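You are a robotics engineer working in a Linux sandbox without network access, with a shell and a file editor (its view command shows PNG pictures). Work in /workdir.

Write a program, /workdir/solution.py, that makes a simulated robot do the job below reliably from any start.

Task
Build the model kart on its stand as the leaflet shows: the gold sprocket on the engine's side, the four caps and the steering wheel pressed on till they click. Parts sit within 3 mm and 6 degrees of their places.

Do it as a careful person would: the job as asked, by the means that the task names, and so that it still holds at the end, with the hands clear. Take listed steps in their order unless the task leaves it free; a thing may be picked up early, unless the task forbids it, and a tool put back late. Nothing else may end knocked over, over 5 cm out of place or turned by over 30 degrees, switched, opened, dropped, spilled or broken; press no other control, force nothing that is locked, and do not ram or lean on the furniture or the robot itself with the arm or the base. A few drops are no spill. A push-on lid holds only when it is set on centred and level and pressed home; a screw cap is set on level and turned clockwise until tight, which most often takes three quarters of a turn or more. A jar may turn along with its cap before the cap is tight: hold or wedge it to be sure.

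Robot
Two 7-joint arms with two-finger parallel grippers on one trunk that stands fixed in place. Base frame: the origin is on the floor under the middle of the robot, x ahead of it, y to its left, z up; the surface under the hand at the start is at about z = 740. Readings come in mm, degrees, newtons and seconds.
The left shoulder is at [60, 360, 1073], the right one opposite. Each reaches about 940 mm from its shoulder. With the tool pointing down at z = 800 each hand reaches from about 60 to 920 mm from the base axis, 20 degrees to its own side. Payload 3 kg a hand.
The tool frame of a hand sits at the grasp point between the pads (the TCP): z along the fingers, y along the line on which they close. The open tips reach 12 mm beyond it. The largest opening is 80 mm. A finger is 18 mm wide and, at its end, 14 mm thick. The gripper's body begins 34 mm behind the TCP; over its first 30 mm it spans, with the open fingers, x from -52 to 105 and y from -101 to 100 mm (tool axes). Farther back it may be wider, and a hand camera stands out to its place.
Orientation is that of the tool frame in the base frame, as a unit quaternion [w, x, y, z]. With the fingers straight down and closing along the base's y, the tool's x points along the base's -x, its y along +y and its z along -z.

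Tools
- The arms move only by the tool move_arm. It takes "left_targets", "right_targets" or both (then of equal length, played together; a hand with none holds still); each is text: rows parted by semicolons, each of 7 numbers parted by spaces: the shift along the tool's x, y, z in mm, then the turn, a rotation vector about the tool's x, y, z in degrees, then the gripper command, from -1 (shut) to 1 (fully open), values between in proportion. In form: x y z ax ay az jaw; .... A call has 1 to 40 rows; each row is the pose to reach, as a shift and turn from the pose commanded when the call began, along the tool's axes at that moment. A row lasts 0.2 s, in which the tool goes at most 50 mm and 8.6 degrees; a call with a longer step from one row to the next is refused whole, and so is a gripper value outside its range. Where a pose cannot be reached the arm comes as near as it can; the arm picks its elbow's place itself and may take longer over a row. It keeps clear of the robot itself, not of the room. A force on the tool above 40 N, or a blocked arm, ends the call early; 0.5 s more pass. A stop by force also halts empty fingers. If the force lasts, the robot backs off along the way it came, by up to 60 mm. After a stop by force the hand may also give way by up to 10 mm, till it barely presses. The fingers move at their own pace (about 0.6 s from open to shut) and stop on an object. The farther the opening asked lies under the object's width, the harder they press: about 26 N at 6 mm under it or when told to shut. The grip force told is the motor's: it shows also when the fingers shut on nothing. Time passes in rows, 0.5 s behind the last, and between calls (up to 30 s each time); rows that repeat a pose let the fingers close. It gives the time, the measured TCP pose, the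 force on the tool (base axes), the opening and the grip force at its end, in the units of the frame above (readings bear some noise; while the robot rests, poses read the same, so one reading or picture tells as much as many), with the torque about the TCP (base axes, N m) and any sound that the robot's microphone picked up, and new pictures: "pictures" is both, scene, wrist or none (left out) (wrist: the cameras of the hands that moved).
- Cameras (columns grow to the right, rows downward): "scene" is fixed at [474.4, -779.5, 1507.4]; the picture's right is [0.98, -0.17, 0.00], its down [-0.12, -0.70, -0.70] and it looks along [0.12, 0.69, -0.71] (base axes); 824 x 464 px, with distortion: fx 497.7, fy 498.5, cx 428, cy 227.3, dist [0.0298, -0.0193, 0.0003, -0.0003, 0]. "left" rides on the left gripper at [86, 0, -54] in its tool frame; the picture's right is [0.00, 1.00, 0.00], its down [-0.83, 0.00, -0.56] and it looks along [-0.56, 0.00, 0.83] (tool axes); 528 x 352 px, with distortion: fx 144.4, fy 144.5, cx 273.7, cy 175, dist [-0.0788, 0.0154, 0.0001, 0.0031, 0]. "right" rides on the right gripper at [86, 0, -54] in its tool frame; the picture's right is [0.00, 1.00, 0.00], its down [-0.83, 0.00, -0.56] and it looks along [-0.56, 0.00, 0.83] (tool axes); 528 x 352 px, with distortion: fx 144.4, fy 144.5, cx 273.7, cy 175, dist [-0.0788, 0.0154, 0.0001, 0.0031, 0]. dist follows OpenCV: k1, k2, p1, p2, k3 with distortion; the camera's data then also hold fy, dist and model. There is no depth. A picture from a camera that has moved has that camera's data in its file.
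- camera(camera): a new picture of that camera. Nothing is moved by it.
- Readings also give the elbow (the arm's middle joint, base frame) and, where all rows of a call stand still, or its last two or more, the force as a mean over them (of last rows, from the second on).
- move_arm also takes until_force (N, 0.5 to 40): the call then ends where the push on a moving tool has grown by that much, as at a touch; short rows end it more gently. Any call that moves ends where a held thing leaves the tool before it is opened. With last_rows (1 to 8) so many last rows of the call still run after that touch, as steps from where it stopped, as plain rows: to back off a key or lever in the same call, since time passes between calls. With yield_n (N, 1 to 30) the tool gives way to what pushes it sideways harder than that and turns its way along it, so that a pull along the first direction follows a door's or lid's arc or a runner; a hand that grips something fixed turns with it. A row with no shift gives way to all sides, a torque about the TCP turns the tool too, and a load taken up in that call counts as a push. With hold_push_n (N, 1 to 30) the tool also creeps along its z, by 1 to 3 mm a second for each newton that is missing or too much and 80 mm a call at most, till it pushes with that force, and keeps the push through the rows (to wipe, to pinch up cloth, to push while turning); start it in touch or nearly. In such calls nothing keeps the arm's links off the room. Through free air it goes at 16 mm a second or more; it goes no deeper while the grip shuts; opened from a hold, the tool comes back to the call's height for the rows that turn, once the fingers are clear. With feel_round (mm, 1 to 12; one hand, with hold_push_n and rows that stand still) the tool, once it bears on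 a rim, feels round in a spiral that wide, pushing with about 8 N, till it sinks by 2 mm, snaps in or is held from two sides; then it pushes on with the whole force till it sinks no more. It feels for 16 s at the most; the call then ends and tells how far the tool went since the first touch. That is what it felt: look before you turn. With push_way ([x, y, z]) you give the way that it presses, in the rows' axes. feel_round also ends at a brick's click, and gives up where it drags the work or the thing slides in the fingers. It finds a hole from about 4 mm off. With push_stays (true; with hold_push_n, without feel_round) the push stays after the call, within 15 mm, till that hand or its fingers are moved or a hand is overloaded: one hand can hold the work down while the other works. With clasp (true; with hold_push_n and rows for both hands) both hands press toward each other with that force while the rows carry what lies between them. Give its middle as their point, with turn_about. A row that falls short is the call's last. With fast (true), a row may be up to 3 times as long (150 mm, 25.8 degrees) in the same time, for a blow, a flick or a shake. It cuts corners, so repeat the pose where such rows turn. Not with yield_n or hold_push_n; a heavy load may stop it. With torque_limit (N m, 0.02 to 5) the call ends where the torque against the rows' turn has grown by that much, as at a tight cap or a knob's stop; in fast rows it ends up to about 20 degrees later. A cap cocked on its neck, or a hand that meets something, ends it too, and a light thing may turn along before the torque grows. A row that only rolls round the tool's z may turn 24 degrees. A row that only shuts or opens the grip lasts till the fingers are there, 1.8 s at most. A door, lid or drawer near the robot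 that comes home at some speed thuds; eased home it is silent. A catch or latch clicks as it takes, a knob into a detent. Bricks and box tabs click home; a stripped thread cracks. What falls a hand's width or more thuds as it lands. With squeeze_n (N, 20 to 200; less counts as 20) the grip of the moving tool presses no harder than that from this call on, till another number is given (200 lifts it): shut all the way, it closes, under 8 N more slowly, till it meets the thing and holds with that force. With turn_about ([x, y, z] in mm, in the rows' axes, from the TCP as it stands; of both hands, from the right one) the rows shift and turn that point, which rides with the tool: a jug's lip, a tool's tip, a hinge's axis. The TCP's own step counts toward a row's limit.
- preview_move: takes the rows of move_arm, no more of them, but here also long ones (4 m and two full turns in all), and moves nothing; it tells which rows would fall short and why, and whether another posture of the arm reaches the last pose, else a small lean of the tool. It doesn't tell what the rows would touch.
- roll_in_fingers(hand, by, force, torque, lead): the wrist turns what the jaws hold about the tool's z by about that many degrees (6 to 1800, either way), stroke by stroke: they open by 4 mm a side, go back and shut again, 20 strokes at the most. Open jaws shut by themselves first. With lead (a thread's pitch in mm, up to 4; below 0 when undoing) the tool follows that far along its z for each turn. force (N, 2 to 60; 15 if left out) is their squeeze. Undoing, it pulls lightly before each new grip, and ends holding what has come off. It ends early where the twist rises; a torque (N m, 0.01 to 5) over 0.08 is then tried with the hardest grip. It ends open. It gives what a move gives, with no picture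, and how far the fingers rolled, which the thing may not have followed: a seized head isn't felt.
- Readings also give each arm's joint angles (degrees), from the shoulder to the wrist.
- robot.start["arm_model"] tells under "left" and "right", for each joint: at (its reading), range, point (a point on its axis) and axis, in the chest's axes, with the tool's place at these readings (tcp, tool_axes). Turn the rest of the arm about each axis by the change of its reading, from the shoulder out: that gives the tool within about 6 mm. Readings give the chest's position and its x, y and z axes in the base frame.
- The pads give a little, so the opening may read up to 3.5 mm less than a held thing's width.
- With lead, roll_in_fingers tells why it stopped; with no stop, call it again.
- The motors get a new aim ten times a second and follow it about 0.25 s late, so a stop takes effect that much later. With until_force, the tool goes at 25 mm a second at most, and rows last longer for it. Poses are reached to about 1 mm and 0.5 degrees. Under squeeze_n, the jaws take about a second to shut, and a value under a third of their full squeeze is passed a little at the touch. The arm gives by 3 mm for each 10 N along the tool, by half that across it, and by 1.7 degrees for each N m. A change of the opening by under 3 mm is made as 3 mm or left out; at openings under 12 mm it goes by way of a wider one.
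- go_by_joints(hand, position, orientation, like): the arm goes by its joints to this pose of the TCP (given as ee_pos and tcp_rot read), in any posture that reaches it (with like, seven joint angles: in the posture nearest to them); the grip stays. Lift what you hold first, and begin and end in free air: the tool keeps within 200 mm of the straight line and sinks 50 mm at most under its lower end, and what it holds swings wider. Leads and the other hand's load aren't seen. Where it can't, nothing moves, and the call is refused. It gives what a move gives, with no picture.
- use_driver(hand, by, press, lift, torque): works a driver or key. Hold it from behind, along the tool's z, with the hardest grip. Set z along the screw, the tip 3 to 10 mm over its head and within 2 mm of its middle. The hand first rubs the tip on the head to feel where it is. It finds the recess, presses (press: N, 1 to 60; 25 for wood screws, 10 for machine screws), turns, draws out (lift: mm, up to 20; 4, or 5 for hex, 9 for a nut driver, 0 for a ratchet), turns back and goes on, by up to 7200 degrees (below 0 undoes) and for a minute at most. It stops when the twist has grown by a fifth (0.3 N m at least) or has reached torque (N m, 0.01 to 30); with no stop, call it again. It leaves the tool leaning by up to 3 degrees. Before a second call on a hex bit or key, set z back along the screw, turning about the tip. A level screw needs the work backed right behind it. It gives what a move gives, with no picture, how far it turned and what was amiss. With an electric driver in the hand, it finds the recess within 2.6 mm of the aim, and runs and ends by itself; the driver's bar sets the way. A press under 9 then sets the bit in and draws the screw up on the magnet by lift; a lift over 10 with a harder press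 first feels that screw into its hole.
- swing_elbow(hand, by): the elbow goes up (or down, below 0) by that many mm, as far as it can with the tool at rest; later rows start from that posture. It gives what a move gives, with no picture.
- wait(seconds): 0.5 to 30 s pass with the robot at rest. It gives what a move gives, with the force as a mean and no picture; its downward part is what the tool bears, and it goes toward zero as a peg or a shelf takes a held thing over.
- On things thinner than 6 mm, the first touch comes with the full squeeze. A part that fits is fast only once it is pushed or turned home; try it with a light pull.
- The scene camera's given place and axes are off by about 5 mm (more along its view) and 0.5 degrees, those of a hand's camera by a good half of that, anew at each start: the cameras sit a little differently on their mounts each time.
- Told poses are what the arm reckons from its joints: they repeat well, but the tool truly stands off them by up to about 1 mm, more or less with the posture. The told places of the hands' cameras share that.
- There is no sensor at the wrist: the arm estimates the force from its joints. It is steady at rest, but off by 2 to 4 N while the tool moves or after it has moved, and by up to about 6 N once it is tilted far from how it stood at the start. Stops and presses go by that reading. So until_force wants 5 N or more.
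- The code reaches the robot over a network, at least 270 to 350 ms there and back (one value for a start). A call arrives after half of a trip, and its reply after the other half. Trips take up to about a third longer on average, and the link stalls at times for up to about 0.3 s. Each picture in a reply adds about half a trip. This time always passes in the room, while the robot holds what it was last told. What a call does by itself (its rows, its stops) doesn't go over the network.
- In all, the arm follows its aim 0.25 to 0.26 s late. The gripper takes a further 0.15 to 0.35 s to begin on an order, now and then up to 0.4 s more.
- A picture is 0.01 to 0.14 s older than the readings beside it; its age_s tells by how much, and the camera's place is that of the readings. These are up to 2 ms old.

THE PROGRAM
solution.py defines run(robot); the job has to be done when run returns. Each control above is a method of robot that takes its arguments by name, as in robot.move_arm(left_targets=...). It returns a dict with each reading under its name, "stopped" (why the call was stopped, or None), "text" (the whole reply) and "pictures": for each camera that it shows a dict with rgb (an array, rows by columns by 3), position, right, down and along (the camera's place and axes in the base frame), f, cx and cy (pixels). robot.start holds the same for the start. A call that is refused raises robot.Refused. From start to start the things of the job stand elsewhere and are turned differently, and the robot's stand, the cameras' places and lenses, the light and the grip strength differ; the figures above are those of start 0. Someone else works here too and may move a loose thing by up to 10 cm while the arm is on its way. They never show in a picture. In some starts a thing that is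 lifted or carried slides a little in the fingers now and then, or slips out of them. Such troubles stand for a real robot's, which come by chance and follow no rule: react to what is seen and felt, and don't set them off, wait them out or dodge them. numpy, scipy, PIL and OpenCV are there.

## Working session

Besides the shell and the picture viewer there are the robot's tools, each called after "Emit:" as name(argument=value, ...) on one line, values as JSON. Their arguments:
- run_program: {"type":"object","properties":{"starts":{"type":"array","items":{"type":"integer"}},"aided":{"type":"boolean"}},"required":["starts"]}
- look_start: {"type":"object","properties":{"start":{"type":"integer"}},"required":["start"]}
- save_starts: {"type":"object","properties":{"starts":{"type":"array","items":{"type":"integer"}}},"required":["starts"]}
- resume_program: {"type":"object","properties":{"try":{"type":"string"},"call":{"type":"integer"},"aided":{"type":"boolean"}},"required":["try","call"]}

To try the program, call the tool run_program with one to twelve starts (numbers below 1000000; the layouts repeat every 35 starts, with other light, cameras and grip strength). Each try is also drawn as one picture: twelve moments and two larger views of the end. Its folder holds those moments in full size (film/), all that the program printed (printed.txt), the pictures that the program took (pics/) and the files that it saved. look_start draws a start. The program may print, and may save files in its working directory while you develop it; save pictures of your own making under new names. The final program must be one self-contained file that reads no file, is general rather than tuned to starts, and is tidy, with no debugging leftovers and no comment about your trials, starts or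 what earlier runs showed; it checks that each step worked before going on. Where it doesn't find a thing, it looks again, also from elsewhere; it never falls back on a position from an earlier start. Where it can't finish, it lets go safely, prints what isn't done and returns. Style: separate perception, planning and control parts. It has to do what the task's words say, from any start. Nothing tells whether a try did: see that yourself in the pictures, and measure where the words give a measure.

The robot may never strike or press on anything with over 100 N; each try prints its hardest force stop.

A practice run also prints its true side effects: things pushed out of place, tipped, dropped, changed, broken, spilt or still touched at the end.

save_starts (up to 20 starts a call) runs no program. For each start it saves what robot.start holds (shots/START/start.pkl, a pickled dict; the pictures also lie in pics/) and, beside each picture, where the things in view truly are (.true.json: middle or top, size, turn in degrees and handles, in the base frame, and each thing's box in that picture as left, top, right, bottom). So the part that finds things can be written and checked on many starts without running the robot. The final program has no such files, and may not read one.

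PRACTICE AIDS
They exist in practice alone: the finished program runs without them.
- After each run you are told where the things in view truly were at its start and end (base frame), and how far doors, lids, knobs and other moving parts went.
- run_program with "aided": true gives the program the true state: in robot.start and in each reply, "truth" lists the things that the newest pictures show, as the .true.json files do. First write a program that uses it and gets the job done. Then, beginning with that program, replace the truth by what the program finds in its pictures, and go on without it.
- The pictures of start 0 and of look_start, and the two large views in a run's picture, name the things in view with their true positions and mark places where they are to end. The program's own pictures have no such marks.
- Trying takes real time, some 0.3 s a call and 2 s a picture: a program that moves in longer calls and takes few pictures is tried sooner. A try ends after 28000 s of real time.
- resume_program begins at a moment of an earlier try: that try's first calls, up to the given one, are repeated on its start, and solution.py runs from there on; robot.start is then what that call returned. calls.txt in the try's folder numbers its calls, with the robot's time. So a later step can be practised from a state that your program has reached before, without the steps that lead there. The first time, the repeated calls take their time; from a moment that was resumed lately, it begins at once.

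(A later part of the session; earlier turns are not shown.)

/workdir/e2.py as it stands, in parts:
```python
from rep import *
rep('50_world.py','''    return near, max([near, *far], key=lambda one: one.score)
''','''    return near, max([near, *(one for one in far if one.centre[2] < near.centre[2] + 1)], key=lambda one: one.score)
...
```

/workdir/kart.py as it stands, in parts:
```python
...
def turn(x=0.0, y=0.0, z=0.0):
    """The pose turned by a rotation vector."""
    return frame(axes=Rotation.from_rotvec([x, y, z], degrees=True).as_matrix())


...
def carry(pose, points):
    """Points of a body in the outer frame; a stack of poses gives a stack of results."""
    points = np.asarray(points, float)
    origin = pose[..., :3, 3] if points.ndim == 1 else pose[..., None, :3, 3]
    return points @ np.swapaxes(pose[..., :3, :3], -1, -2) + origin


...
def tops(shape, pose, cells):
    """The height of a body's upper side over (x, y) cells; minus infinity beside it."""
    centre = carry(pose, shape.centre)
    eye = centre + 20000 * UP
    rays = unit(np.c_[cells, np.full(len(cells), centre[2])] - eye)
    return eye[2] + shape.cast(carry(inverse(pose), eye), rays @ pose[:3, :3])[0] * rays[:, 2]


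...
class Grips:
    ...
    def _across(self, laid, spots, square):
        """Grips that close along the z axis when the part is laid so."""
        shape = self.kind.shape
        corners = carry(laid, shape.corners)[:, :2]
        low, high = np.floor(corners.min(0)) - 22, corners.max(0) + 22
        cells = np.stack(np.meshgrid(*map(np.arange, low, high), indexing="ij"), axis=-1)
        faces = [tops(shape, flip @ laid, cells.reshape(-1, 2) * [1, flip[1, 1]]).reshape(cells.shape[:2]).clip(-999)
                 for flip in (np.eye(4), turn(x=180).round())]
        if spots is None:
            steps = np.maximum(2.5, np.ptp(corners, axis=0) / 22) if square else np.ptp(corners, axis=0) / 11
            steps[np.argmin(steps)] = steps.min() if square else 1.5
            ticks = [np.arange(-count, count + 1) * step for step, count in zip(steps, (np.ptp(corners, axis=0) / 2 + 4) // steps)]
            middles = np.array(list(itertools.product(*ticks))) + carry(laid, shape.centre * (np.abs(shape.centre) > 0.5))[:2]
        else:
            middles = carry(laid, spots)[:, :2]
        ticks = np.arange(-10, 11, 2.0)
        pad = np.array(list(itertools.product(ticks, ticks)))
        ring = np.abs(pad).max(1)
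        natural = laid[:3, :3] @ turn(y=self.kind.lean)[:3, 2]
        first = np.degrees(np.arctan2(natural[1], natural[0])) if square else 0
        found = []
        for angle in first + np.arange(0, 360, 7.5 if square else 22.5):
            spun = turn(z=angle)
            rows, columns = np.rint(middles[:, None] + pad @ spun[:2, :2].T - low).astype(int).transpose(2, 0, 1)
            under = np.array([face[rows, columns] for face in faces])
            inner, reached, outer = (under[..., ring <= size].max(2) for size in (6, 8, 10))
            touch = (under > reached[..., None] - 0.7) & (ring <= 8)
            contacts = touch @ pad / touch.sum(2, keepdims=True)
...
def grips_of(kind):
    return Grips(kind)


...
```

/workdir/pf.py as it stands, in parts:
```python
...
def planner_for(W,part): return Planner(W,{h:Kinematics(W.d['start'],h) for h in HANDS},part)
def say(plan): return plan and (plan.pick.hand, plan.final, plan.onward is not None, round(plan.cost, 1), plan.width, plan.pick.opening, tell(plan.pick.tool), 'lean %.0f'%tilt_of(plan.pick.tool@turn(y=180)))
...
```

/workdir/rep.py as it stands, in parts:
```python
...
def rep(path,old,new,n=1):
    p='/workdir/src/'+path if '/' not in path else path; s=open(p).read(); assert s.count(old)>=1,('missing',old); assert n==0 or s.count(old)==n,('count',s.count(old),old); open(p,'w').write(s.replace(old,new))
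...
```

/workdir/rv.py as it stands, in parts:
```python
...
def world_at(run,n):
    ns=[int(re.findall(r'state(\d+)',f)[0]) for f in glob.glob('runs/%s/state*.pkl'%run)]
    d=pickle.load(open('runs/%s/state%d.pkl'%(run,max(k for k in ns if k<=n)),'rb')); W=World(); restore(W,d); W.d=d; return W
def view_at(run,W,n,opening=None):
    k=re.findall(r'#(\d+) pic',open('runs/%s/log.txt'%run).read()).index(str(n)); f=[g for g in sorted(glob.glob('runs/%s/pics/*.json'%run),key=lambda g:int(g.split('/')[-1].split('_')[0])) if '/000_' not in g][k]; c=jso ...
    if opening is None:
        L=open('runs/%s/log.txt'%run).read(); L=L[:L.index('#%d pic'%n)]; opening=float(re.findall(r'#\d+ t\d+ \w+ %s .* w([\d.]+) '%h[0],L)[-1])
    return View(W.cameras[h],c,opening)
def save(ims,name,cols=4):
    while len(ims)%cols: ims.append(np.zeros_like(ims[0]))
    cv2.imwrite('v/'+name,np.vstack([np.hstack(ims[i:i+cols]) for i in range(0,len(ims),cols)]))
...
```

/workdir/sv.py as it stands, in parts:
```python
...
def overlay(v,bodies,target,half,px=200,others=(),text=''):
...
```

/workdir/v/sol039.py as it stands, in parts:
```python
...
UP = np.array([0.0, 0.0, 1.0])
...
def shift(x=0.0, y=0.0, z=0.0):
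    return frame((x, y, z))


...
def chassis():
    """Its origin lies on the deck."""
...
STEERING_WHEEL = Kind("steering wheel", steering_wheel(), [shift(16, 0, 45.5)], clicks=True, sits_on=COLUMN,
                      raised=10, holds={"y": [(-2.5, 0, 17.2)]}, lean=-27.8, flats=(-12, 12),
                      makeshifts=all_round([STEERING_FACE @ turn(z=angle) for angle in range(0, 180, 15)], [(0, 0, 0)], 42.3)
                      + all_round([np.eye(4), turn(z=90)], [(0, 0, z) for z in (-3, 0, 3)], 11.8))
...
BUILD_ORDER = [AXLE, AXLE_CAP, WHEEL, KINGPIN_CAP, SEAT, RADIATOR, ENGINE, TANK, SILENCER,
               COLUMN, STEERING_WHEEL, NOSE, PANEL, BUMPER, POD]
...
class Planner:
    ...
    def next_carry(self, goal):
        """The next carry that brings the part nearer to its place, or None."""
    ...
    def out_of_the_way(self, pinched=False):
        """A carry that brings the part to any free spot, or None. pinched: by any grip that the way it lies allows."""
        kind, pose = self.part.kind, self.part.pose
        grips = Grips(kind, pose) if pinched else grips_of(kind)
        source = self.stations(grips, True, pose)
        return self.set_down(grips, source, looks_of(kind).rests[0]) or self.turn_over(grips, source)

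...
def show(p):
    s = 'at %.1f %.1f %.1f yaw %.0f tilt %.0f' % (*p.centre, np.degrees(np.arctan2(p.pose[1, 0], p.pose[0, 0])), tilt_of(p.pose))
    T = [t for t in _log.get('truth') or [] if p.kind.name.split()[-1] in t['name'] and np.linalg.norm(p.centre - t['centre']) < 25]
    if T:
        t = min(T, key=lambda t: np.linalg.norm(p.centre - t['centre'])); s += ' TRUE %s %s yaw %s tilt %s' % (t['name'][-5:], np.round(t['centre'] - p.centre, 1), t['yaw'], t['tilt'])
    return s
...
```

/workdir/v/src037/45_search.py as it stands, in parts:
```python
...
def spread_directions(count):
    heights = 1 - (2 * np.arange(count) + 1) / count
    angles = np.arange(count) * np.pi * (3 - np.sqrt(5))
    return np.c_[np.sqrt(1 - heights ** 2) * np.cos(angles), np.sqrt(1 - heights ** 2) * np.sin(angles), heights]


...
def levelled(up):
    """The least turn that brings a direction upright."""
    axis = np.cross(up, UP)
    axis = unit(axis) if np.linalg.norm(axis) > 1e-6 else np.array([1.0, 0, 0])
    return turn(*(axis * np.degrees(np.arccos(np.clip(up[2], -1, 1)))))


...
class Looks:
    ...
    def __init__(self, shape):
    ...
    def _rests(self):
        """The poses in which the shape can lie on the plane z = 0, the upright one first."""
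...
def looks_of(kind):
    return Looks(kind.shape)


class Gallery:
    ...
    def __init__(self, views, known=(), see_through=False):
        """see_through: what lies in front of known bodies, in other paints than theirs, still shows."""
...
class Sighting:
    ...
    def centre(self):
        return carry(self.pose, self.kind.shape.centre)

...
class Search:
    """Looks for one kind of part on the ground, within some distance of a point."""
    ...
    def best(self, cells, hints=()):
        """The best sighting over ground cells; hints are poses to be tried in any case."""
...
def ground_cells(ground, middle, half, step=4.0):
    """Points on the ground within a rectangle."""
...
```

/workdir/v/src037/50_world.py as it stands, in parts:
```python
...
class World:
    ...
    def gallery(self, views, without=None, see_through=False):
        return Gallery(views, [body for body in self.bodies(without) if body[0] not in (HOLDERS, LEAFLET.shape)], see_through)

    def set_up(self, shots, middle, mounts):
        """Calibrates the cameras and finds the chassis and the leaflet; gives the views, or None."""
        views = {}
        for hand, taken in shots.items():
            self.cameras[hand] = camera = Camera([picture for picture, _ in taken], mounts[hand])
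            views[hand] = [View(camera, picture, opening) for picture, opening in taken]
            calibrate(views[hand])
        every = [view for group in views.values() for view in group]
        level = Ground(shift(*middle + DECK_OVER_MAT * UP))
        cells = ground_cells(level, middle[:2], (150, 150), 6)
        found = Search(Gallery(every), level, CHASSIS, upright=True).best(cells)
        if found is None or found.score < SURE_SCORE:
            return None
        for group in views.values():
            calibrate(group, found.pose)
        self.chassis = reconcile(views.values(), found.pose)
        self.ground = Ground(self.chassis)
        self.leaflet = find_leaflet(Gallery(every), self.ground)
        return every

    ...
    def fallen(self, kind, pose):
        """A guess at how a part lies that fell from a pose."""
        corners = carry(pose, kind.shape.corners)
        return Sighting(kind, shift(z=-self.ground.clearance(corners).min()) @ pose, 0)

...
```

View /workdir/v/a.png

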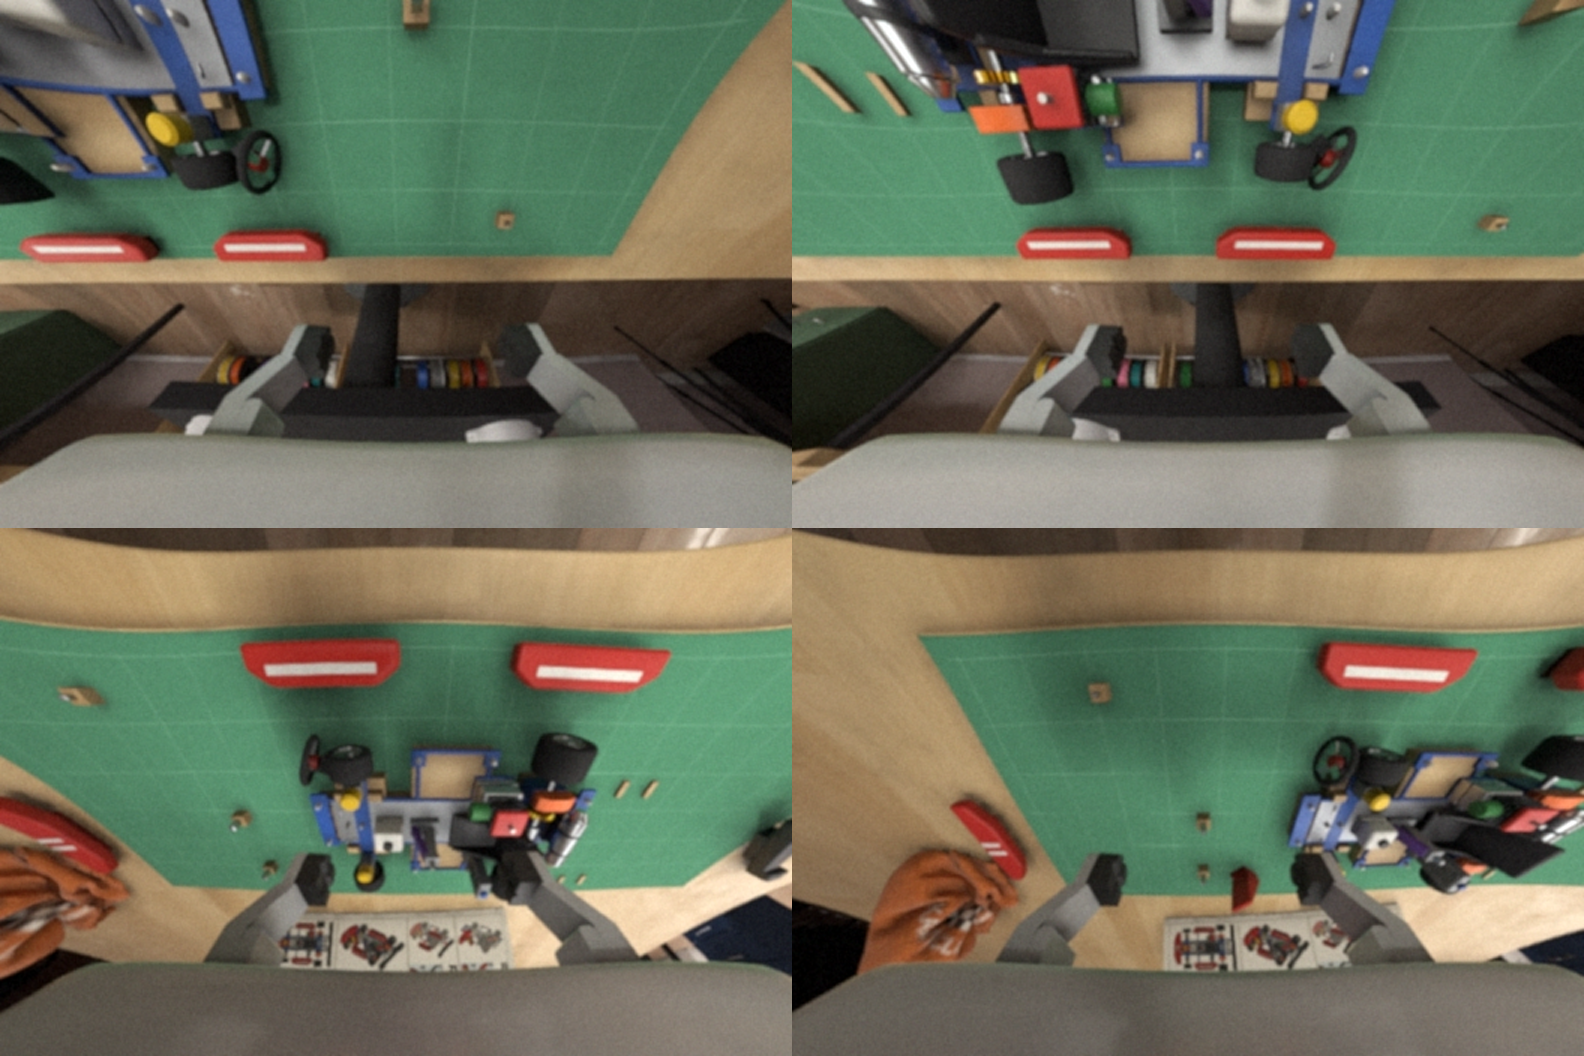

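```bash
cd /workdir && cat src/45_search.py
```

```text
# ======================================================================================
# Perception: finding parts by their paints
# ======================================================================================

def spread_directions(count):
    heights = 1 - (2 * np.arange(count) + 1) / count
    angles = np.arange(count) * np.pi * (3 - np.sqrt(5))
    return np.c_[np.sqrt(1 - heights ** 2) * np.cos(angles), np.sqrt(1 - heights ** 2) * np.sin(angles), heights]


def evenly(weights, count):
    """Rows picked in proportion to their weights, in an order in which each beginning is a fair share."""
    ticks = (np.arange(count) * 0.618034 + 0.3) % 1 * weights.sum()
    return np.minimum(np.searchsorted(np.cumsum(weights), ticks), len(weights) - 1)


def levelled(up):
    """The least turn that brings a direction upright."""
    axis = np.cross(up, UP)
    axis = unit(axis) if np.linalg.norm(axis) > 1e-6 else np.array([1.0, 0, 0])
    return turn(*(axis * np.degrees(np.arccos(np.clip(up[2], -1, 1)))))


def visible_skin(shape, eye, count):
    """Some of the skin points that an eye sees."""
    facing = np.maximum(dot(shape.skin_normal, unit(eye - shape.skin)), 0) ** 1.5 * shape.skin_area
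    rows = evenly(facing, count)
    depth = shape.cast(eye, unit(shape.skin[rows] - eye))[0]
    return rows[np.abs(depth - np.linalg.norm(shape.skin[rows] - eye, axis=1)) < 1.5]


def shading(shape, pose, views):
    """From -1 to 1: how well the faces that look upward are the lighter ones of their paint."""
    lights, ups = [np.zeros(1)], [np.zeros(1)]
    for view in views:
        rows = visible_skin(shape, carry(inverse(pose), view.eye), 160)
        pixels = view.project(carry(pose, shape.skin[rows]))
        rgb, paints = sample(view.image, pixels[None])[0], shape.skin_colour[rows]
        usable = view.camera.holds(pixels) & (VOTES[paints, tones_of(rgb)] > 0)
        for paint in np.unique(paints[usable]):
            chosen = usable & (paints == paint)
            light, up = features_of(rgb[chosen])[:, 0], shape.skin_normal[rows[chosen]] @ pose[2, :3]
            lights.append(light - light.mean())
            ups.append(up - up.mean())
    lights, ups = np.concatenate(lights), np.concatenate(ups)
    return lights @ ups / (np.linalg.norm(lights) * np.linalg.norm(ups) + 0.002 * len(ups))


def paintwork(shape, pose, views, others):
    """From -1 to 1: how well the views show a body's paints where nothing hides it."""
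    votes = []
    for view in views:
        rows = visible_skin(shape, carry(inverse(pose), view.eye), 200)
        points = carry(pose, shape.skin[rows])
        pixels, depth = view.project(points), first_hit([*view.fingers, *others], view.eye, unit(points - view.eye))[0]
        shown = view.camera.holds(pixels) & (depth > np.linalg.norm(points - view.eye, axis=1) - 1)
        votes += list(VOTES[shape.skin_colour[rows], tones_of(sample(view.image, pixels[None])[0])][shown])
    return sum(votes) / (len(votes) + 5)


def hollowness(kind, pose, views):
    """Above zero where the views show the part's holes, below zero where they show plain faces in their stead."""
    ring = np.array([(5.2, 0, 0), (-5.2, 0, 0), (0, -5.2, 0), (4.7, 4.7, 0), (-4.7, 4.7, 0)])
    total = 0.0
    for view, hole in itertools.product(views, kind.holes):
        points = carry(pose @ hole, np.vstack([ring / 4, ring]))
        rays, pixels = unit(points - view.eye), view.project(points)
        depth = first_hit([(kind.shape, pose), *view.fingers], view.eye, rays)[0]
        shown = (depth > np.linalg.norm(points - view.eye, axis=1) - 1.5) & view.camera.holds(pixels)
        if rays[0] @ (pose @ hole)[:3, 2] < -0.35 and shown[:5].all() and shown[5:].any():
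            light = features_of(sample(view.image, pixels[None])[0])[:, 0]
            total += min(abs(np.median(light[5:][shown[5:]]) - light[:5].mean()), 0.8) - 0.15
    return total


def sighting_near(kind, prior, views, others=(), point=None):
    """The part fitted to the views from a prior, and scored by its edges and paints."""
    fit = Fit(kind.shape, prior, views, others, point=point, most=400)
    return Sighting(kind, fit.pose, fit.agreement + 0.7 * paintwork(kind.shape, fit.pose, views, others))


DIRECTIONS = spread_directions(150).astype(np.float32)
IS_INSIDE = np.arange(72) % 3 != 2


class Looks:
    """How a shape looks from all sides: spots on it with their paints, and spots just beside it."""

    def __init__(self, shape):
        self.shape = shape
        sides = [self._spots(direction) for direction in DIRECTIONS]
        self.spots = np.array([np.c_[spots, np.ones(len(spots))].T for spots, _ in sides], np.float32)
        self.paints = np.array([paints for _, paints in sides])
        self.rests = self._rests()
        self.anchors = [self._anchor(rest[2, :3]) for rest in self.rests]
        self.hull = np.vstack([shape.corners[::len(shape.corners) // 80 + 1], shape.skin[evenly(shape.skin_area, 80)]])

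    def _spots(self, direction):
        shape = self.shape
        eye = shape.centre + direction * max(200, 2 * shape.radius)
        spots, paints = np.zeros((len(IS_INSIDE), 3)), np.zeros(len(IS_INSIDE), int)
        rows = visible_skin(shape, eye, 240)
        rarity = np.bincount(shape.skin_colour[rows])[shape.skin_colour[rows]] ** -0.4
        rows = rows[evenly(rarity * np.where(shape.skin_colour[rows] == STEEL, 0.6, 1), IS_INSIDE.sum())]
        spots[IS_INSIDE], paints[IS_INSIDE] = shape.skin[rows], shape.skin_colour[rows]
        rows, points, outward = shape.contours(eye)
        picks = evenly(shape.edges[rows, 14], 160)
        beside = points[picks] + outward[picks] * (2.8 + 0.008 * shape.radius)
        free = np.isinf(shape.cast(eye, unit(beside - eye))[0])
        free &= np.isinf(shape.cast(eye, unit((beside + points[picks]) / 2 - eye))[0])
        chosen = evenly(free + 1e-9, (~IS_INSIDE).sum())
        spots[~IS_INSIDE] = beside[chosen]
        paints[~IS_INSIDE] = shape.colours[shape.edges[rows[picks[chosen]], 13].astype(int)]
        return spots, paints

    def _rests(self):
        """The poses in which the shape can lie on the plane z = 0, the upright one first."""
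        shape = self.shape
        middle = np.average(shape.skin, axis=0, weights=shape.skin_area)
        faces = ConvexHull(shape.corners).equations
        heights = -(faces[:, :3] @ middle + faces[:, 3])
        feet = middle + heights[:, None] * faces[:, :3]
        steady = np.array([(faces[:, :3] @ foot + faces[:, 3]).max() < 0.03 for foot in feet])
        ups = [UP]
        for face in np.argsort(heights):
            if steady[face] and (np.array(ups) @ -faces[face, :3]).max() < np.cos(np.radians(24)):
                ups.append(-faces[face, :3])
        return np.array([shift(z=-(shape.corners @ up).min()) @ levelled(up) for up in ups])

    def _anchor(self, up):
        """A point in the midst of a patch of one paint, as seen from above, and that paint."""
        shape = self.shape
        eye = shape.centre + 400 * up
        rows = visible_skin(shape, eye, 60)
        ring = spread_directions(40)[10:30] * [1, 1, 0] @ levelled(up)[:3, :3]
        around = shape.skin[rows, None] + np.vstack([2.5 * ring, 5 * ring])
        paints = shape.cast(eye, unit(around.reshape(-1, 3) - eye))[1].reshape(len(rows), -1)
        own = shape.skin_colour[rows]
        worth = (paints == own[:, None]).mean(1) * np.where(own == STEEL, 0.6, np.where(own > WHITE, 1.2, 1))
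        best = np.argmax(worth - 0.001 * np.linalg.norm(shape.skin[rows] - shape.centre, axis=1))
        return shape.skin[rows[best]], own[best]

    def steadiness(self, rest):
        """By how many degrees the shape can be tipped from a rest before it falls over."""
        corners = carry(rest, self.shape.corners)
        base = corners[corners[:, 2] < corners[:, 2].min() + 0.7, :2]
        middle = carry(rest, np.average(self.shape.skin, axis=0, weights=self.shape.skin_area))
        ways = unit(DIRECTIONS[:, :2])
        return np.degrees(np.arctan2(((base - middle[:2]) @ ways.T).max(0).min(), middle[2]))


@functools.cache
def looks_of(kind):
    return Looks(kind.shape)


class Gallery:
    """Views in which parts are looked for; what is already accounted for gets blanked."""

    def __init__(self, views, known=(), see_through=False):
        """see_through: what lies in front of known bodies, in other paints than theirs, still shows."""
        self.views, self.see_through = views, see_through
        self.tones = np.array([view.flat_tones() for view in views])
        self.flats = np.array([view.flat for view in views], np.float32)
        self.eyes = np.array([view.eye for view in views])
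        self.unblanked = self.tones[:, ::4, ::4] != UNSEEN
        self.known = []
        for shape, pose in known:
            self.claim(shape, pose)

    def claim(self, shape, pose):
        self.known.append((shape, pose))
        for view, tones in zip(self.views, self.tones):
            view.blank(tones, shape, pose, 0.5, self.see_through)

    @staticmethod
    def _pixels(spots):
        depth = np.maximum(spots[..., 2, :], 1e-3)
        return (np.clip(spots[..., 1, :] / depth + 0.5, 0, FLAT_SIZE[1] - 1).astype(np.int32),
                np.clip(spots[..., 0, :] / depth + 0.5, 0, FLAT_SIZE[0] - 1).astype(np.int32))

    def shown(self, points):
        """For each point and each view, whether the point lies in its picture."""
        rows, columns = self._pixels(self.flats @ np.c_[points, np.ones(len(points))].T.astype(np.float32))
        return self.unblanked[np.arange(len(self.views))[:, None], rows // 4, columns // 4].T

    def nearest(self, points, count):
        """For each point, the numbers of the nearest views that show it."""
        return np.argsort(cdist(points, self.eyes) + 1000 * ~self.shown(points), axis=1)[:, :count]

    def votes_at(self, points, numbers, paint):
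        """The mean vote for a paint at each point, over the given views."""
        spots = self.flats[numbers] @ np.c_[points, np.ones(len(points))].astype(np.float32)[:, None, :, None]
        tones = self.tones[(numbers[..., None], *self._pixels(spots))][..., 0]
        return VOTES[paint, tones].sum(1) / ((tones != UNSEEN).sum(1) + 0.5)

    def likeness(self, looks, poses, numbers, count=len(IS_INSIDE)):
        """From -1 to 1: how much each pose looks like what its views show."""
        signs = np.where(IS_INSIDE, 1.0, -1.1)[:count].astype(np.float32)
        out = np.empty(len(poses))
        for first in range(0, len(poses), 2000):
            some, views = poses[first:first + 2000].astype(np.float32), numbers[first:first + 2000]
            eyes = (self.eyes[views] - carry(some, looks.shape.centre)[:, None]).astype(np.float32)
            sides = np.argmax(eyes @ some[:, :3, :3] @ DIRECTIONS.T, axis=2)
            spots = self.flats[views] @ some[:, None] @ looks.spots[sides, :, :count]
            tones = self.tones[(views[..., None], *self._pixels(spots))]
            weights = 1 / np.linalg.norm(eyes, axis=2)
            votes = VOTES[looks.paints[sides, :count], tones]
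            votes = np.where(signs < 0, np.maximum(votes + 0.8, 0) * (tones != UNSEEN), votes)
            seen = (tones != UNSEEN) @ (signs > 0).astype(np.float32) / (signs > 0).sum()
            out[first:first + 2000] = ((votes @ signs * weights).sum(1) / (signs > 0).sum()
                                       / ((0.75 * seen + 0.25) * weights).sum(1))
        return out


def distinct(kind, poses, scores, count, apart, turned):
    """The best poses, leaving out those that lie near a better one."""
    centres, kept = carry(poses, kind.shape.centre), []
    free = np.argsort(-scores)[:3000]
    twins = kind.symmetries[::max(1, len(kind.symmetries) // 24), :3, :3]
    while len(free) and len(kept) < count:
        kept.append(free[0])
        traces = np.einsum("nij,mij->nm", poses[free, :3, :3], poses[free[0], :3, :3] @ twins).max(1)
        near = np.linalg.norm(centres[free] - centres[free[0]], axis=1) < apart
        free = free[~(near & (traces > 0.999 + 2 * np.cos(np.radians(turned))))]
    return poses[kept]


class Sighting:
    """Where a part was found, and how sure that is."""

    def __init__(self, kind, pose, score):
        self.kind, self.pose, self.score = kind, pose, score
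        self.seen_from = None

    @property
    def body(self):
        return self.kind.shape, self.pose

    @property
    def centre(self):
        return carry(self.pose, self.kind.shape.centre)

    @property
    def upright(self):
        return tilt_of(self.kind.nearest_twin(self.pose, np.eye(4))) < 12

    def is_at(self, goal):
        """Whether the part shows well enough, and sits at the goal."""
        distance, angle = self.kind.gap(self.pose, goal)
        return self.score > self.kind.plain and distance < 3.2 and angle < 7


class Search:
    """Looks for one kind of part on the ground, within some distance of a point."""

    def __init__(self, gallery, ground, kind, upright=False):
        self.gallery, self.ground, self.kind, self.looks = gallery, ground, kind, looks_of(kind)
        self.rests = 1 if upright else len(self.looks.rests)
        self.random = np.random.default_rng(0)

    def best(self, cells, hints=()):
        """The best sighting over ground cells; hints are poses to be tried in any case."""
        poses = np.array([*self._seeds(cells), *hints])
        if len(poses) == 0:
            return None
        poses, scores = self._refined(poses)
        upright = (poses[:, None] @ self.kind.symmetries[:2])[..., 2, 2].max(1) > 0.9
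        rivals = [*hints[:1], *distinct(self.kind, poses[upright], scores[upright], 2, 5, 20),
                  *distinct(self.kind, poses[~upright], scores[~upright], 3, 5, 20)]
        found = max(map(self.settled, rivals), key=lambda sighting: sighting.score)
        if self.kind.holes:
            views = [self.gallery.views[number] for number in self.gallery.nearest(found.centre[None], 4)[0]]
            found.pose = max(found.pose, found.pose @ self.kind.lookalike, key=lambda pose: hollowness(self.kind, pose, views))
        return found

    def _seeds(self, cells):
        gallery, looks, shape = self.gallery, self.looks, self.kind.shape
        numbers = gallery.nearest(cells + 15 * UP, 3)
        yaws = turns_about(np.outer(np.linspace(0, 360, max(12, round(0.45 * shape.radius)), endpoint=False), UP))
        poses, views, ups = [], [], np.zeros((0, 3))
        for number, (rest, (anchor, paint)) in enumerate(zip(looks.rests[:self.rests], looks.anchors)):
            if len(ups) and (ups @ (rest @ self.kind.symmetries)[:, 2, :3].T).max() > 0.98:
                continue
            ups = np.vstack([ups, rest[2, :3]])
            rest = shift(z=self.kind.raised * (number == 0)) @ rest
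            spot = carry(rest, anchor)
            votes = gallery.votes_at(cells + spot[2] * UP, numbers, paint)
            around = ndimage.uniform_filter(votes.clip(0).reshape(len(np.unique(cells[:, 1])), -1), 25)
            rows = np.argsort(around.ravel() - votes)[:1500]
            rows = rows[votes[rows] > -0.2]
            placed = np.tile(yaws @ shift(-spot[0], -spot[1]) @ rest, (len(rows), 1, 1, 1)).astype(np.float32)
            placed[..., :3, 3] += cells[rows, None]
            poses.append(placed.reshape(-1, 4, 4))
            views.append(np.repeat(numbers[rows], len(yaws), axis=0))
        poses, views = np.concatenate(poses), np.concatenate(views)
        rows = np.argsort(-gallery.likeness(looks, poses, views[:, :2], 18))[:3000]
        poses = poses[rows].astype(float)
        scores = gallery.likeness(looks, poses, gallery.nearest(carry(poses, shape.centre), 5)) + 0.1 * (poses[:, 2, 2] > 0.9)
        return np.vstack([distinct(self.kind, poses, scores, *choice) for choice in ((15, 50, 180), (30, 8, 30))])

    def _oddness(self, poses):
        """How much poses speak against themselves by sinking into the ground, floating or leaning."""
        gaps = self.ground.clearance(carry(poses, self.looks.hull)).min(1)
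        leans = np.degrees(np.arccos(np.clip(poses[:, 2, :3] @ self.looks.rests[:, 2, :3].T, -1, 1)))
        leans = np.minimum(leans, 30) / 30 + 1.5 * (np.arange(leans.shape[1]) > 0)
        return 0.03 * np.maximum(-gaps - 1, 0) + 0.01 * np.clip(gaps - 1 - self.kind.raised, 0, 12) + 0.05 * leans.min(1)

    def _refined(self, poses):
        gallery, looks, shape = self.gallery, self.looks, self.kind.shape
        for size, count in ((1, 40), (0.8, 40), (0.7, 30), (0.5, 20), (0.4, 20), (0.3, 14), (0.2, 14), (0.15, 14)):
            centres = carry(poses, shape.centre)
            steps = self.random.normal(size=(len(poses), 20, 6)) * size * (self.random.random((len(poses), 20, 6)) < 0.5)
            steps[:, 0] = 0
            turns = np.einsum("nij,nkj->nki", poses[:, :3, :3], steps[..., 3:] * self._swings())
            tried = turns_about(turns.reshape(-1, 3), np.repeat(centres, 20, axis=0), 3.5 * steps[..., :3].reshape(-1, 3))
            tried = tried @ np.repeat(poses, 20, axis=0)
            scores = gallery.likeness(looks, tried, np.repeat(gallery.nearest(centres, 5), 20, axis=0))
            scores = (scores - self._oddness(tried)).reshape(-1, 20)
            order = np.argsort(-scores.max(1) - 0.1 * (poses[:, 2, 2] > 0.9))[:count]
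            poses, scores = tried.reshape(-1, 20, 4, 4)[order, scores.argmax(1)[order]], scores.max(1)[order]
        return poses, scores

    def _swings(self):
        """How far to try turning about each of the shape's axes: less where its ends would swing wide."""
        half = (self.kind.shape.high - self.kind.shape.low) / 2
        return np.minimum(16, 330 / np.sqrt((half ** 2).sum() - half ** 2))

    def settled(self, pose):
        """Fits the edges, with the part resting flat on the ground if that does about as well as leaning."""
        gallery, shape = self.gallery, self.kind.shape
        numbers = gallery.nearest(carry(pose, shape.centre)[None], 5)
        views = [gallery.views[number] for number in numbers[0]]
        others = nearby(gallery.known, carry(pose, shape.centre), shape.radius + 80)
        fits = [Fit(shape, Prior(pose, (3, 3, 3, 8, 8, 8)), views, others)]
        resting = self._resting(fits[0].pose)
        if resting is not None:
            fits.append(Fit(shape, Prior(resting, (3, 3, 0.4, 0.1, 0.1, 8)), views, others, (2, 1.5)))
        fit = fits[-1] if fits[-1].agreement > 0.9 * fits[0].agreement else fits[0]
        likeness = gallery.likeness(self.looks, fit.pose[None], numbers)[0]
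        unseen = 1 - gallery.shown(carry(fit.pose, np.linspace(shape.low, shape.high, 11)[1:-1])).any(1).mean()
        doubts = 0.8 * unseen + self._oddness(fit.pose[None])[0]
        return Sighting(self.kind, fit.pose, 0.7 * likeness + fit.agreement + 0.4 * shading(shape, fit.pose, views) - doubts)

    def _resting(self, pose):
        """The pose laid flat on its nearest side, if it lies nearly so and wholly on one level."""
        ups = self.looks.rests[:, 2, :3] @ pose[:3, :3].T
        up, centre = ups[np.argmax(ups[:, 2] + 0.01 * (np.arange(len(ups)) == 0))], carry(pose, self.kind.shape.centre)
        pose = shift(*centre) @ levelled(up) @ shift(*-centre) @ pose
        corners = carry(pose, self.kind.shape.corners)
        gap = (corners[:, 2] - self.ground.height(corners)).min()
        if up[2] < np.cos(np.radians(12)):
            return None
        return shift(z=-gap) @ pose if abs(gap) < 3 else pose


def nearby(bodies, point, distance):
    return [(shape, pose) for shape, pose in bodies
            if np.linalg.norm(carry(pose, shape.centre) - point) < distance + shape.radius]


def ground_cells(ground, middle, half, step=4.0):
    """Points on the ground within a rectangle."""
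    axes = [np.arange(centre - reach, centre + reach, step) for centre, reach in zip(middle, half)]
    cells = np.stack(np.meshgrid(*axes, 0.0), axis=-1).reshape(-1, 3)
    cells[:, 2] = ground.height(cells)
    return cells
```

```bash
cd /workdir && export OMP_NUM_THREADS=1 OPENBLAS_NUM_THREADS=1 && cp -r src v/src040 && python - <<'E'
from rep import *
rep('45_search.py','''        self.rests = self._rests()
        self.anchors = [self._anchor(rest[2, :3]) for rest in self.rests]
''','''        self.rests = self._rests()
''')
rep('45_search.py','''        return np.array([shift(z=-(shape.corners @ up).min()) @ levelled(up) for up in ups])

    def _anchor(self, up):
        """A point in the midst of a patch of one paint, as seen from above, and that paint."""
        shape = self.shape
''','''        return self.laid(ups)

    def laid(self, ups):
        """The poses on the plane z = 0 in which these directions of the shape point up."""
        return np.array([shift(z=-(self.shape.corners @ up).min()) @ levelled(up) for up in ups])

    @functools.cache
    def anchor(self, *up):
        """A point in the midst of a patch of one paint, as seen from a direction, and that paint."""
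        shape, up = self.shape, np.array(up)
''')
rep('45_search.py','''    def __init__(self, gallery, ground, kind, upright=False):
        self.gallery, self.ground, self.kind, self.looks = gallery, ground, kind, looks_of(kind)
        self.rests = 1 if upright else len(self.looks.rests)
''','''    def __init__(self, gallery, ground, kind, ups=None):
        """ups: the directions of the part that may point up, if it isn't taken to lie on one of its sides."""
        self.gallery, self.ground, self.kind, self.looks = gallery, ground, kind, looks_of(kind)
        self.rests = self.looks.rests if ups is None else self.looks.laid(ups)
''')
rep('45_search.py','''        for number, (rest, (anchor, paint)) in enumerate(zip(looks.rests[:self.rests], looks.anchors)):
''','''        for rest in self.rests:
''')
rep('45_search.py','''            rest = shift(z=self.kind.raised * (number == 0)) @ rest
''','''            anchor, paint = looks.anchor(*rest[2, :3])
            rest = shift(z=self.kind.raised * (rest[2, 2] == 1)) @ rest
''')
rep('50_world.py','CHASSIS, upright=True)','CHASSIS, [UP])')
E
./build.sh; python - <<'E'
from pf import *
import time
run='040_start205'
W=world_at(run,448)
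part=[p for p in W.loose if p.kind is STEERING_WHEEL][0]
fall=W.fallen(STEERING_WHEEL, shift(645.6-part.centre[0],-41.1-part.centre[1],60)@part.pose); W.loose.remove(part); W.loose.append(fall); part=fall
print([l.rests[0][2,2]==1 for l in map(looks_of,BUILD_ORDER)])
V=[view_at(run,W,n,79.6) for n in (448,450,452,454)]
ims=[]
for vs in (V[:2],V[2:],V):
  for cnt in (26,40):
    t=time.time()
    cells=ground_cells(W.ground,part.centre[:2],(110,110),3.0)
    f=Search(W.gallery(vs,part),W.ground,STEERING_WHEEL,spread_directions(cnt)).best(cells)
    print(len(vs),cnt,round(f.score,2),show(f),round(time.time()-t,1))
ims=[overlay(v,[f.body],f.centre,45,300) for v in V]; save(ims,'a.png',4)
part.pose=f.pose
pl=planner_for(W,part); goal=W.chassis@STEERING_WHEEL.places[0]
print(say(pl.next_carry(goal)), say(pl.out_of_the_way(True)))
E
```

```text
[True, True, True, True, True, True, True, True, True, True, True, True, True, True, True]
2 26 0.89 at 674.5 -28.4 770.4 yaw 119 tilt 65 1.5
2 40 0.57 at 673.6 -21.4 765.8 yaw -85 tilt 124 1.7
2 26 0.91 at 672.3 -28.1 771.8 yaw 9 tilt 94 1.1
2 40 0.82 at 671.9 -27.9 771.8 yaw 9 tilt 86 1.5
4 26 0.9 at 674.6 -28.6 770.8 yaw 127 tilt 71 1.3
4 40 0.77 at 672.4 -27.8 771.6 yaw 9 tilt 91 1.8Traceback (most recent call last):
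  File "<stdin>", line 19, in <module>
  File "/workdir/kart.py", line 2034, in out_of_the_way
    grips = Grips(kind, pose) if pinched else grips_of(kind)
            ~~~~~^^^^^^^^^^^^
  File "/workdir/kart.py", line 1729, in __init__
    found = [] if lying is None else [self._across(turn(x=90) @ turn(z=yaw) @ frame(axes=lying[:3, :3]), None, False)
                                      ~~~~~~~~~~~~^^^^^^^^^^^^^^^^^^^^^^^^^^^^^^^^^^^^^^^^^^^^^^^^^^^^^^^^^^^^^^^^^^^
  File "/workdir/kart.py", line 1765, in _across
    under = np.array([face[rows, columns] for face in faces])
                      ~~~~^^^^^^^^^^^^^^^
IndexError: index 70 is out of bounds for axis 0 with size 70
```

View /workdir/v/a.png

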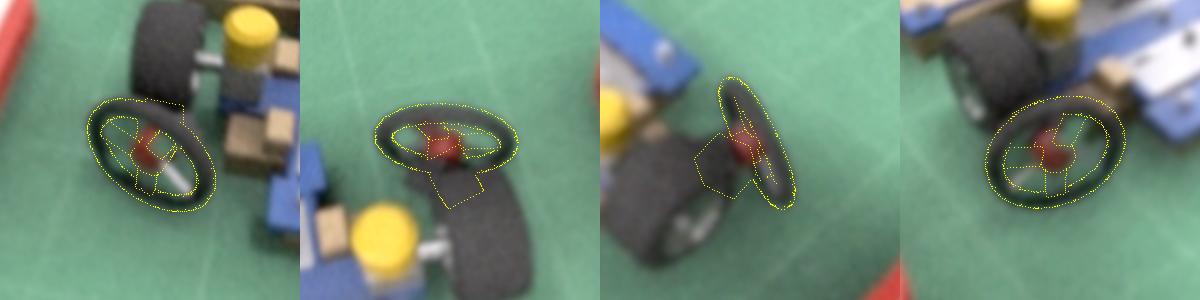

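```bash
cd /workdir && export OMP_NUM_THREADS=1 OPENBLAS_NUM_THREADS=1 && python - <<'E'
from rep import *
rep('64_grips.py','''        low, high = np.floor(corners.min(0)) - 22, corners.max(0) + 22
        cells = np.stack(np.meshgrid(*map(np.arange, low, high), indexing="ij"), axis=-1)
        faces = [tops(shape, flip @ laid, cells.reshape(-1, 2) * [1, flip[1, 1]]).reshape(cells.shape[:2]).clip(-999)
                 for flip in (np.eye(4), turn(x=180).round())]
        if spots is None:
''','''        if spots is None:
''')
rep('64_grips.py','''            middles = carry(laid, spots)[:, :2]
''','''            middles = carry(laid, spots)[:, :2]
        low, high = np.floor(middles.min(0)) - 16, middles.max(0) + 16
        cells = np.stack(np.meshgrid(*map(np.arange, low, high), indexing="ij"), axis=-1)
        faces = [tops(shape, flip @ laid, cells.reshape(-1, 2) * [1, flip[1, 1]]).reshape(cells.shape[:2]).clip(-999)
                 for flip in (np.eye(4), turn(x=180).round())]
''')
E
python -c "
from kart import *
print([len(grips_of(k).tools) for k in BUILD_ORDER])"; ./build.sh; python -c "
from kart import *
print([len(grips_of(k).tools) for k in BUILD_ORDER])"; sed -n '/^def steering_wheel/,/^$/p' src/20_kit.py; grep -n STEERING_FACE src/20_kit.py;  cat > t3.py <<'E'
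from pf import *
import time
run='040_start205'
W=world_at(run,448)
part=[p for p in W.loose if p.kind is STEERING_WHEEL][0]
fall=W.fallen(STEERING_WHEEL, shift(645.6-part.centre[0],-41.1-part.centre[1],60)@part.pose); W.loose.remove(part); W.loose.append(fall); part=fall
V=[view_at(run,W,n,79.6) for n in (448,450,452,454)]
ims=[]; F=[]
for vs in (V[:2],V[2:],V):
  for cnt in (26,60,150):
    t=time.time()
    cells=ground_cells(W.ground,part.centre[:2],(110,110),3.0)
    f=Search(W.gallery(vs,part),W.ground,STEERING_WHEEL,spread_directions(cnt)).best(cells); F.append(f)
    print(len(vs),cnt,round(f.score,2),show(f),round(time.time()-t,1))
f=max(F,key=lambda f:f.score)
ims=[overlay(v,[f.body],f.centre,45,300) for v in V]; save(ims,'a.png',4)
part.pose=f.pose
pl=planner_for(W,part); goal=W.chassis@STEERING_WHEEL.places[0]
print(say(pl.next_carry(goal)), say(pl.out_of_the_way(True)))
E
python t3.py
```

```text
[100, 30536, 16504, 1368, 39222, 55478, 60498, 47400, 23944, 34688, 1488, 86152, 28472, 108128, 102752]
[100, 30608, 16450, 1368, 39222, 55478, 60506, 47464, 23944, 34692, 1488, 86152, 28472, 108128, 102792]
def steering_wheel():
    arc = rod(BLACK, "y", [(-3.4, 2.7), (3.4, 2.7)], (18.8, 0, 0), sides=8)
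    spoke = box(STEEL, (4.8, 16.6), 2.9, 1.1)
    return [box(BLACK, 5.9, 5.9, (0, 11.5)),
            rod(RED, "z", [(-5.7, 5.3), (2.1, 5.3)], sides=16).moved(STEERING_FACE),
            *(arc.moved(STEERING_FACE @ turn(z=angle)) for angle in range(0, 360, 18)),
            *(spoke.moved(STEERING_FACE @ turn(z=angle)) for angle in (-80, 80, 180))]

86:STEERING_FACE = shift(-2.5, 0, 17.2) @ turn(y=-27.8)
93:            rod(RED, "z", [(-5.7, 5.3), (2.1, 5.3)], sides=16).moved(STEERING_FACE),
94:            *(arc.moved(STEERING_FACE @ turn(z=angle)) for angle in range(0, 360, 18)),
95:            *(spoke.moved(STEERING_FACE @ turn(z=angle)) for angle in (-80, 80, 180))]
2 26 0.89 at 674.5 -28.4 770.4 yaw 119 tilt 65 1.9
2 60 0.98 at 674.7 -28.3 771.0 yaw 127 tilt 71 2.6
2 150 0.8 at 674.1 -28.1 772.5 yaw 108 tilt 111 6.4
2 26 0.91 at 672.3 -28.1 771.8 yaw 9 tilt 94 1.1
2 60 0.9 at 674.2 -28.7 770.4 yaw 121 tilt 65 2.1
2 150 0.94 at 674.3 -28.8 770.5 yaw 123 tilt 67 4.8
4 26 0.9 at 674.6 -28.6 770.8 yaw 127 tilt 71 1.3
4 60 0.9 at 674.6 -28.6 770.9 yaw 129 tilt 73 2.4
4 150 0.88 at 674.7 -28.6 770.9 yaw 129 tilt 73 5.3
('right', False, False, 5.1, 42.3, 56.3, '[671.8 -30.9 775.1 | -96.6 127.9 -3.0]', 'lean 20') ('right', False, False, 6.5, 40.356509699129674, 54.356509699129674, '[671.8 -31.5 774.1 | -67.2 144.2 13.4]', 'lean 22')
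```

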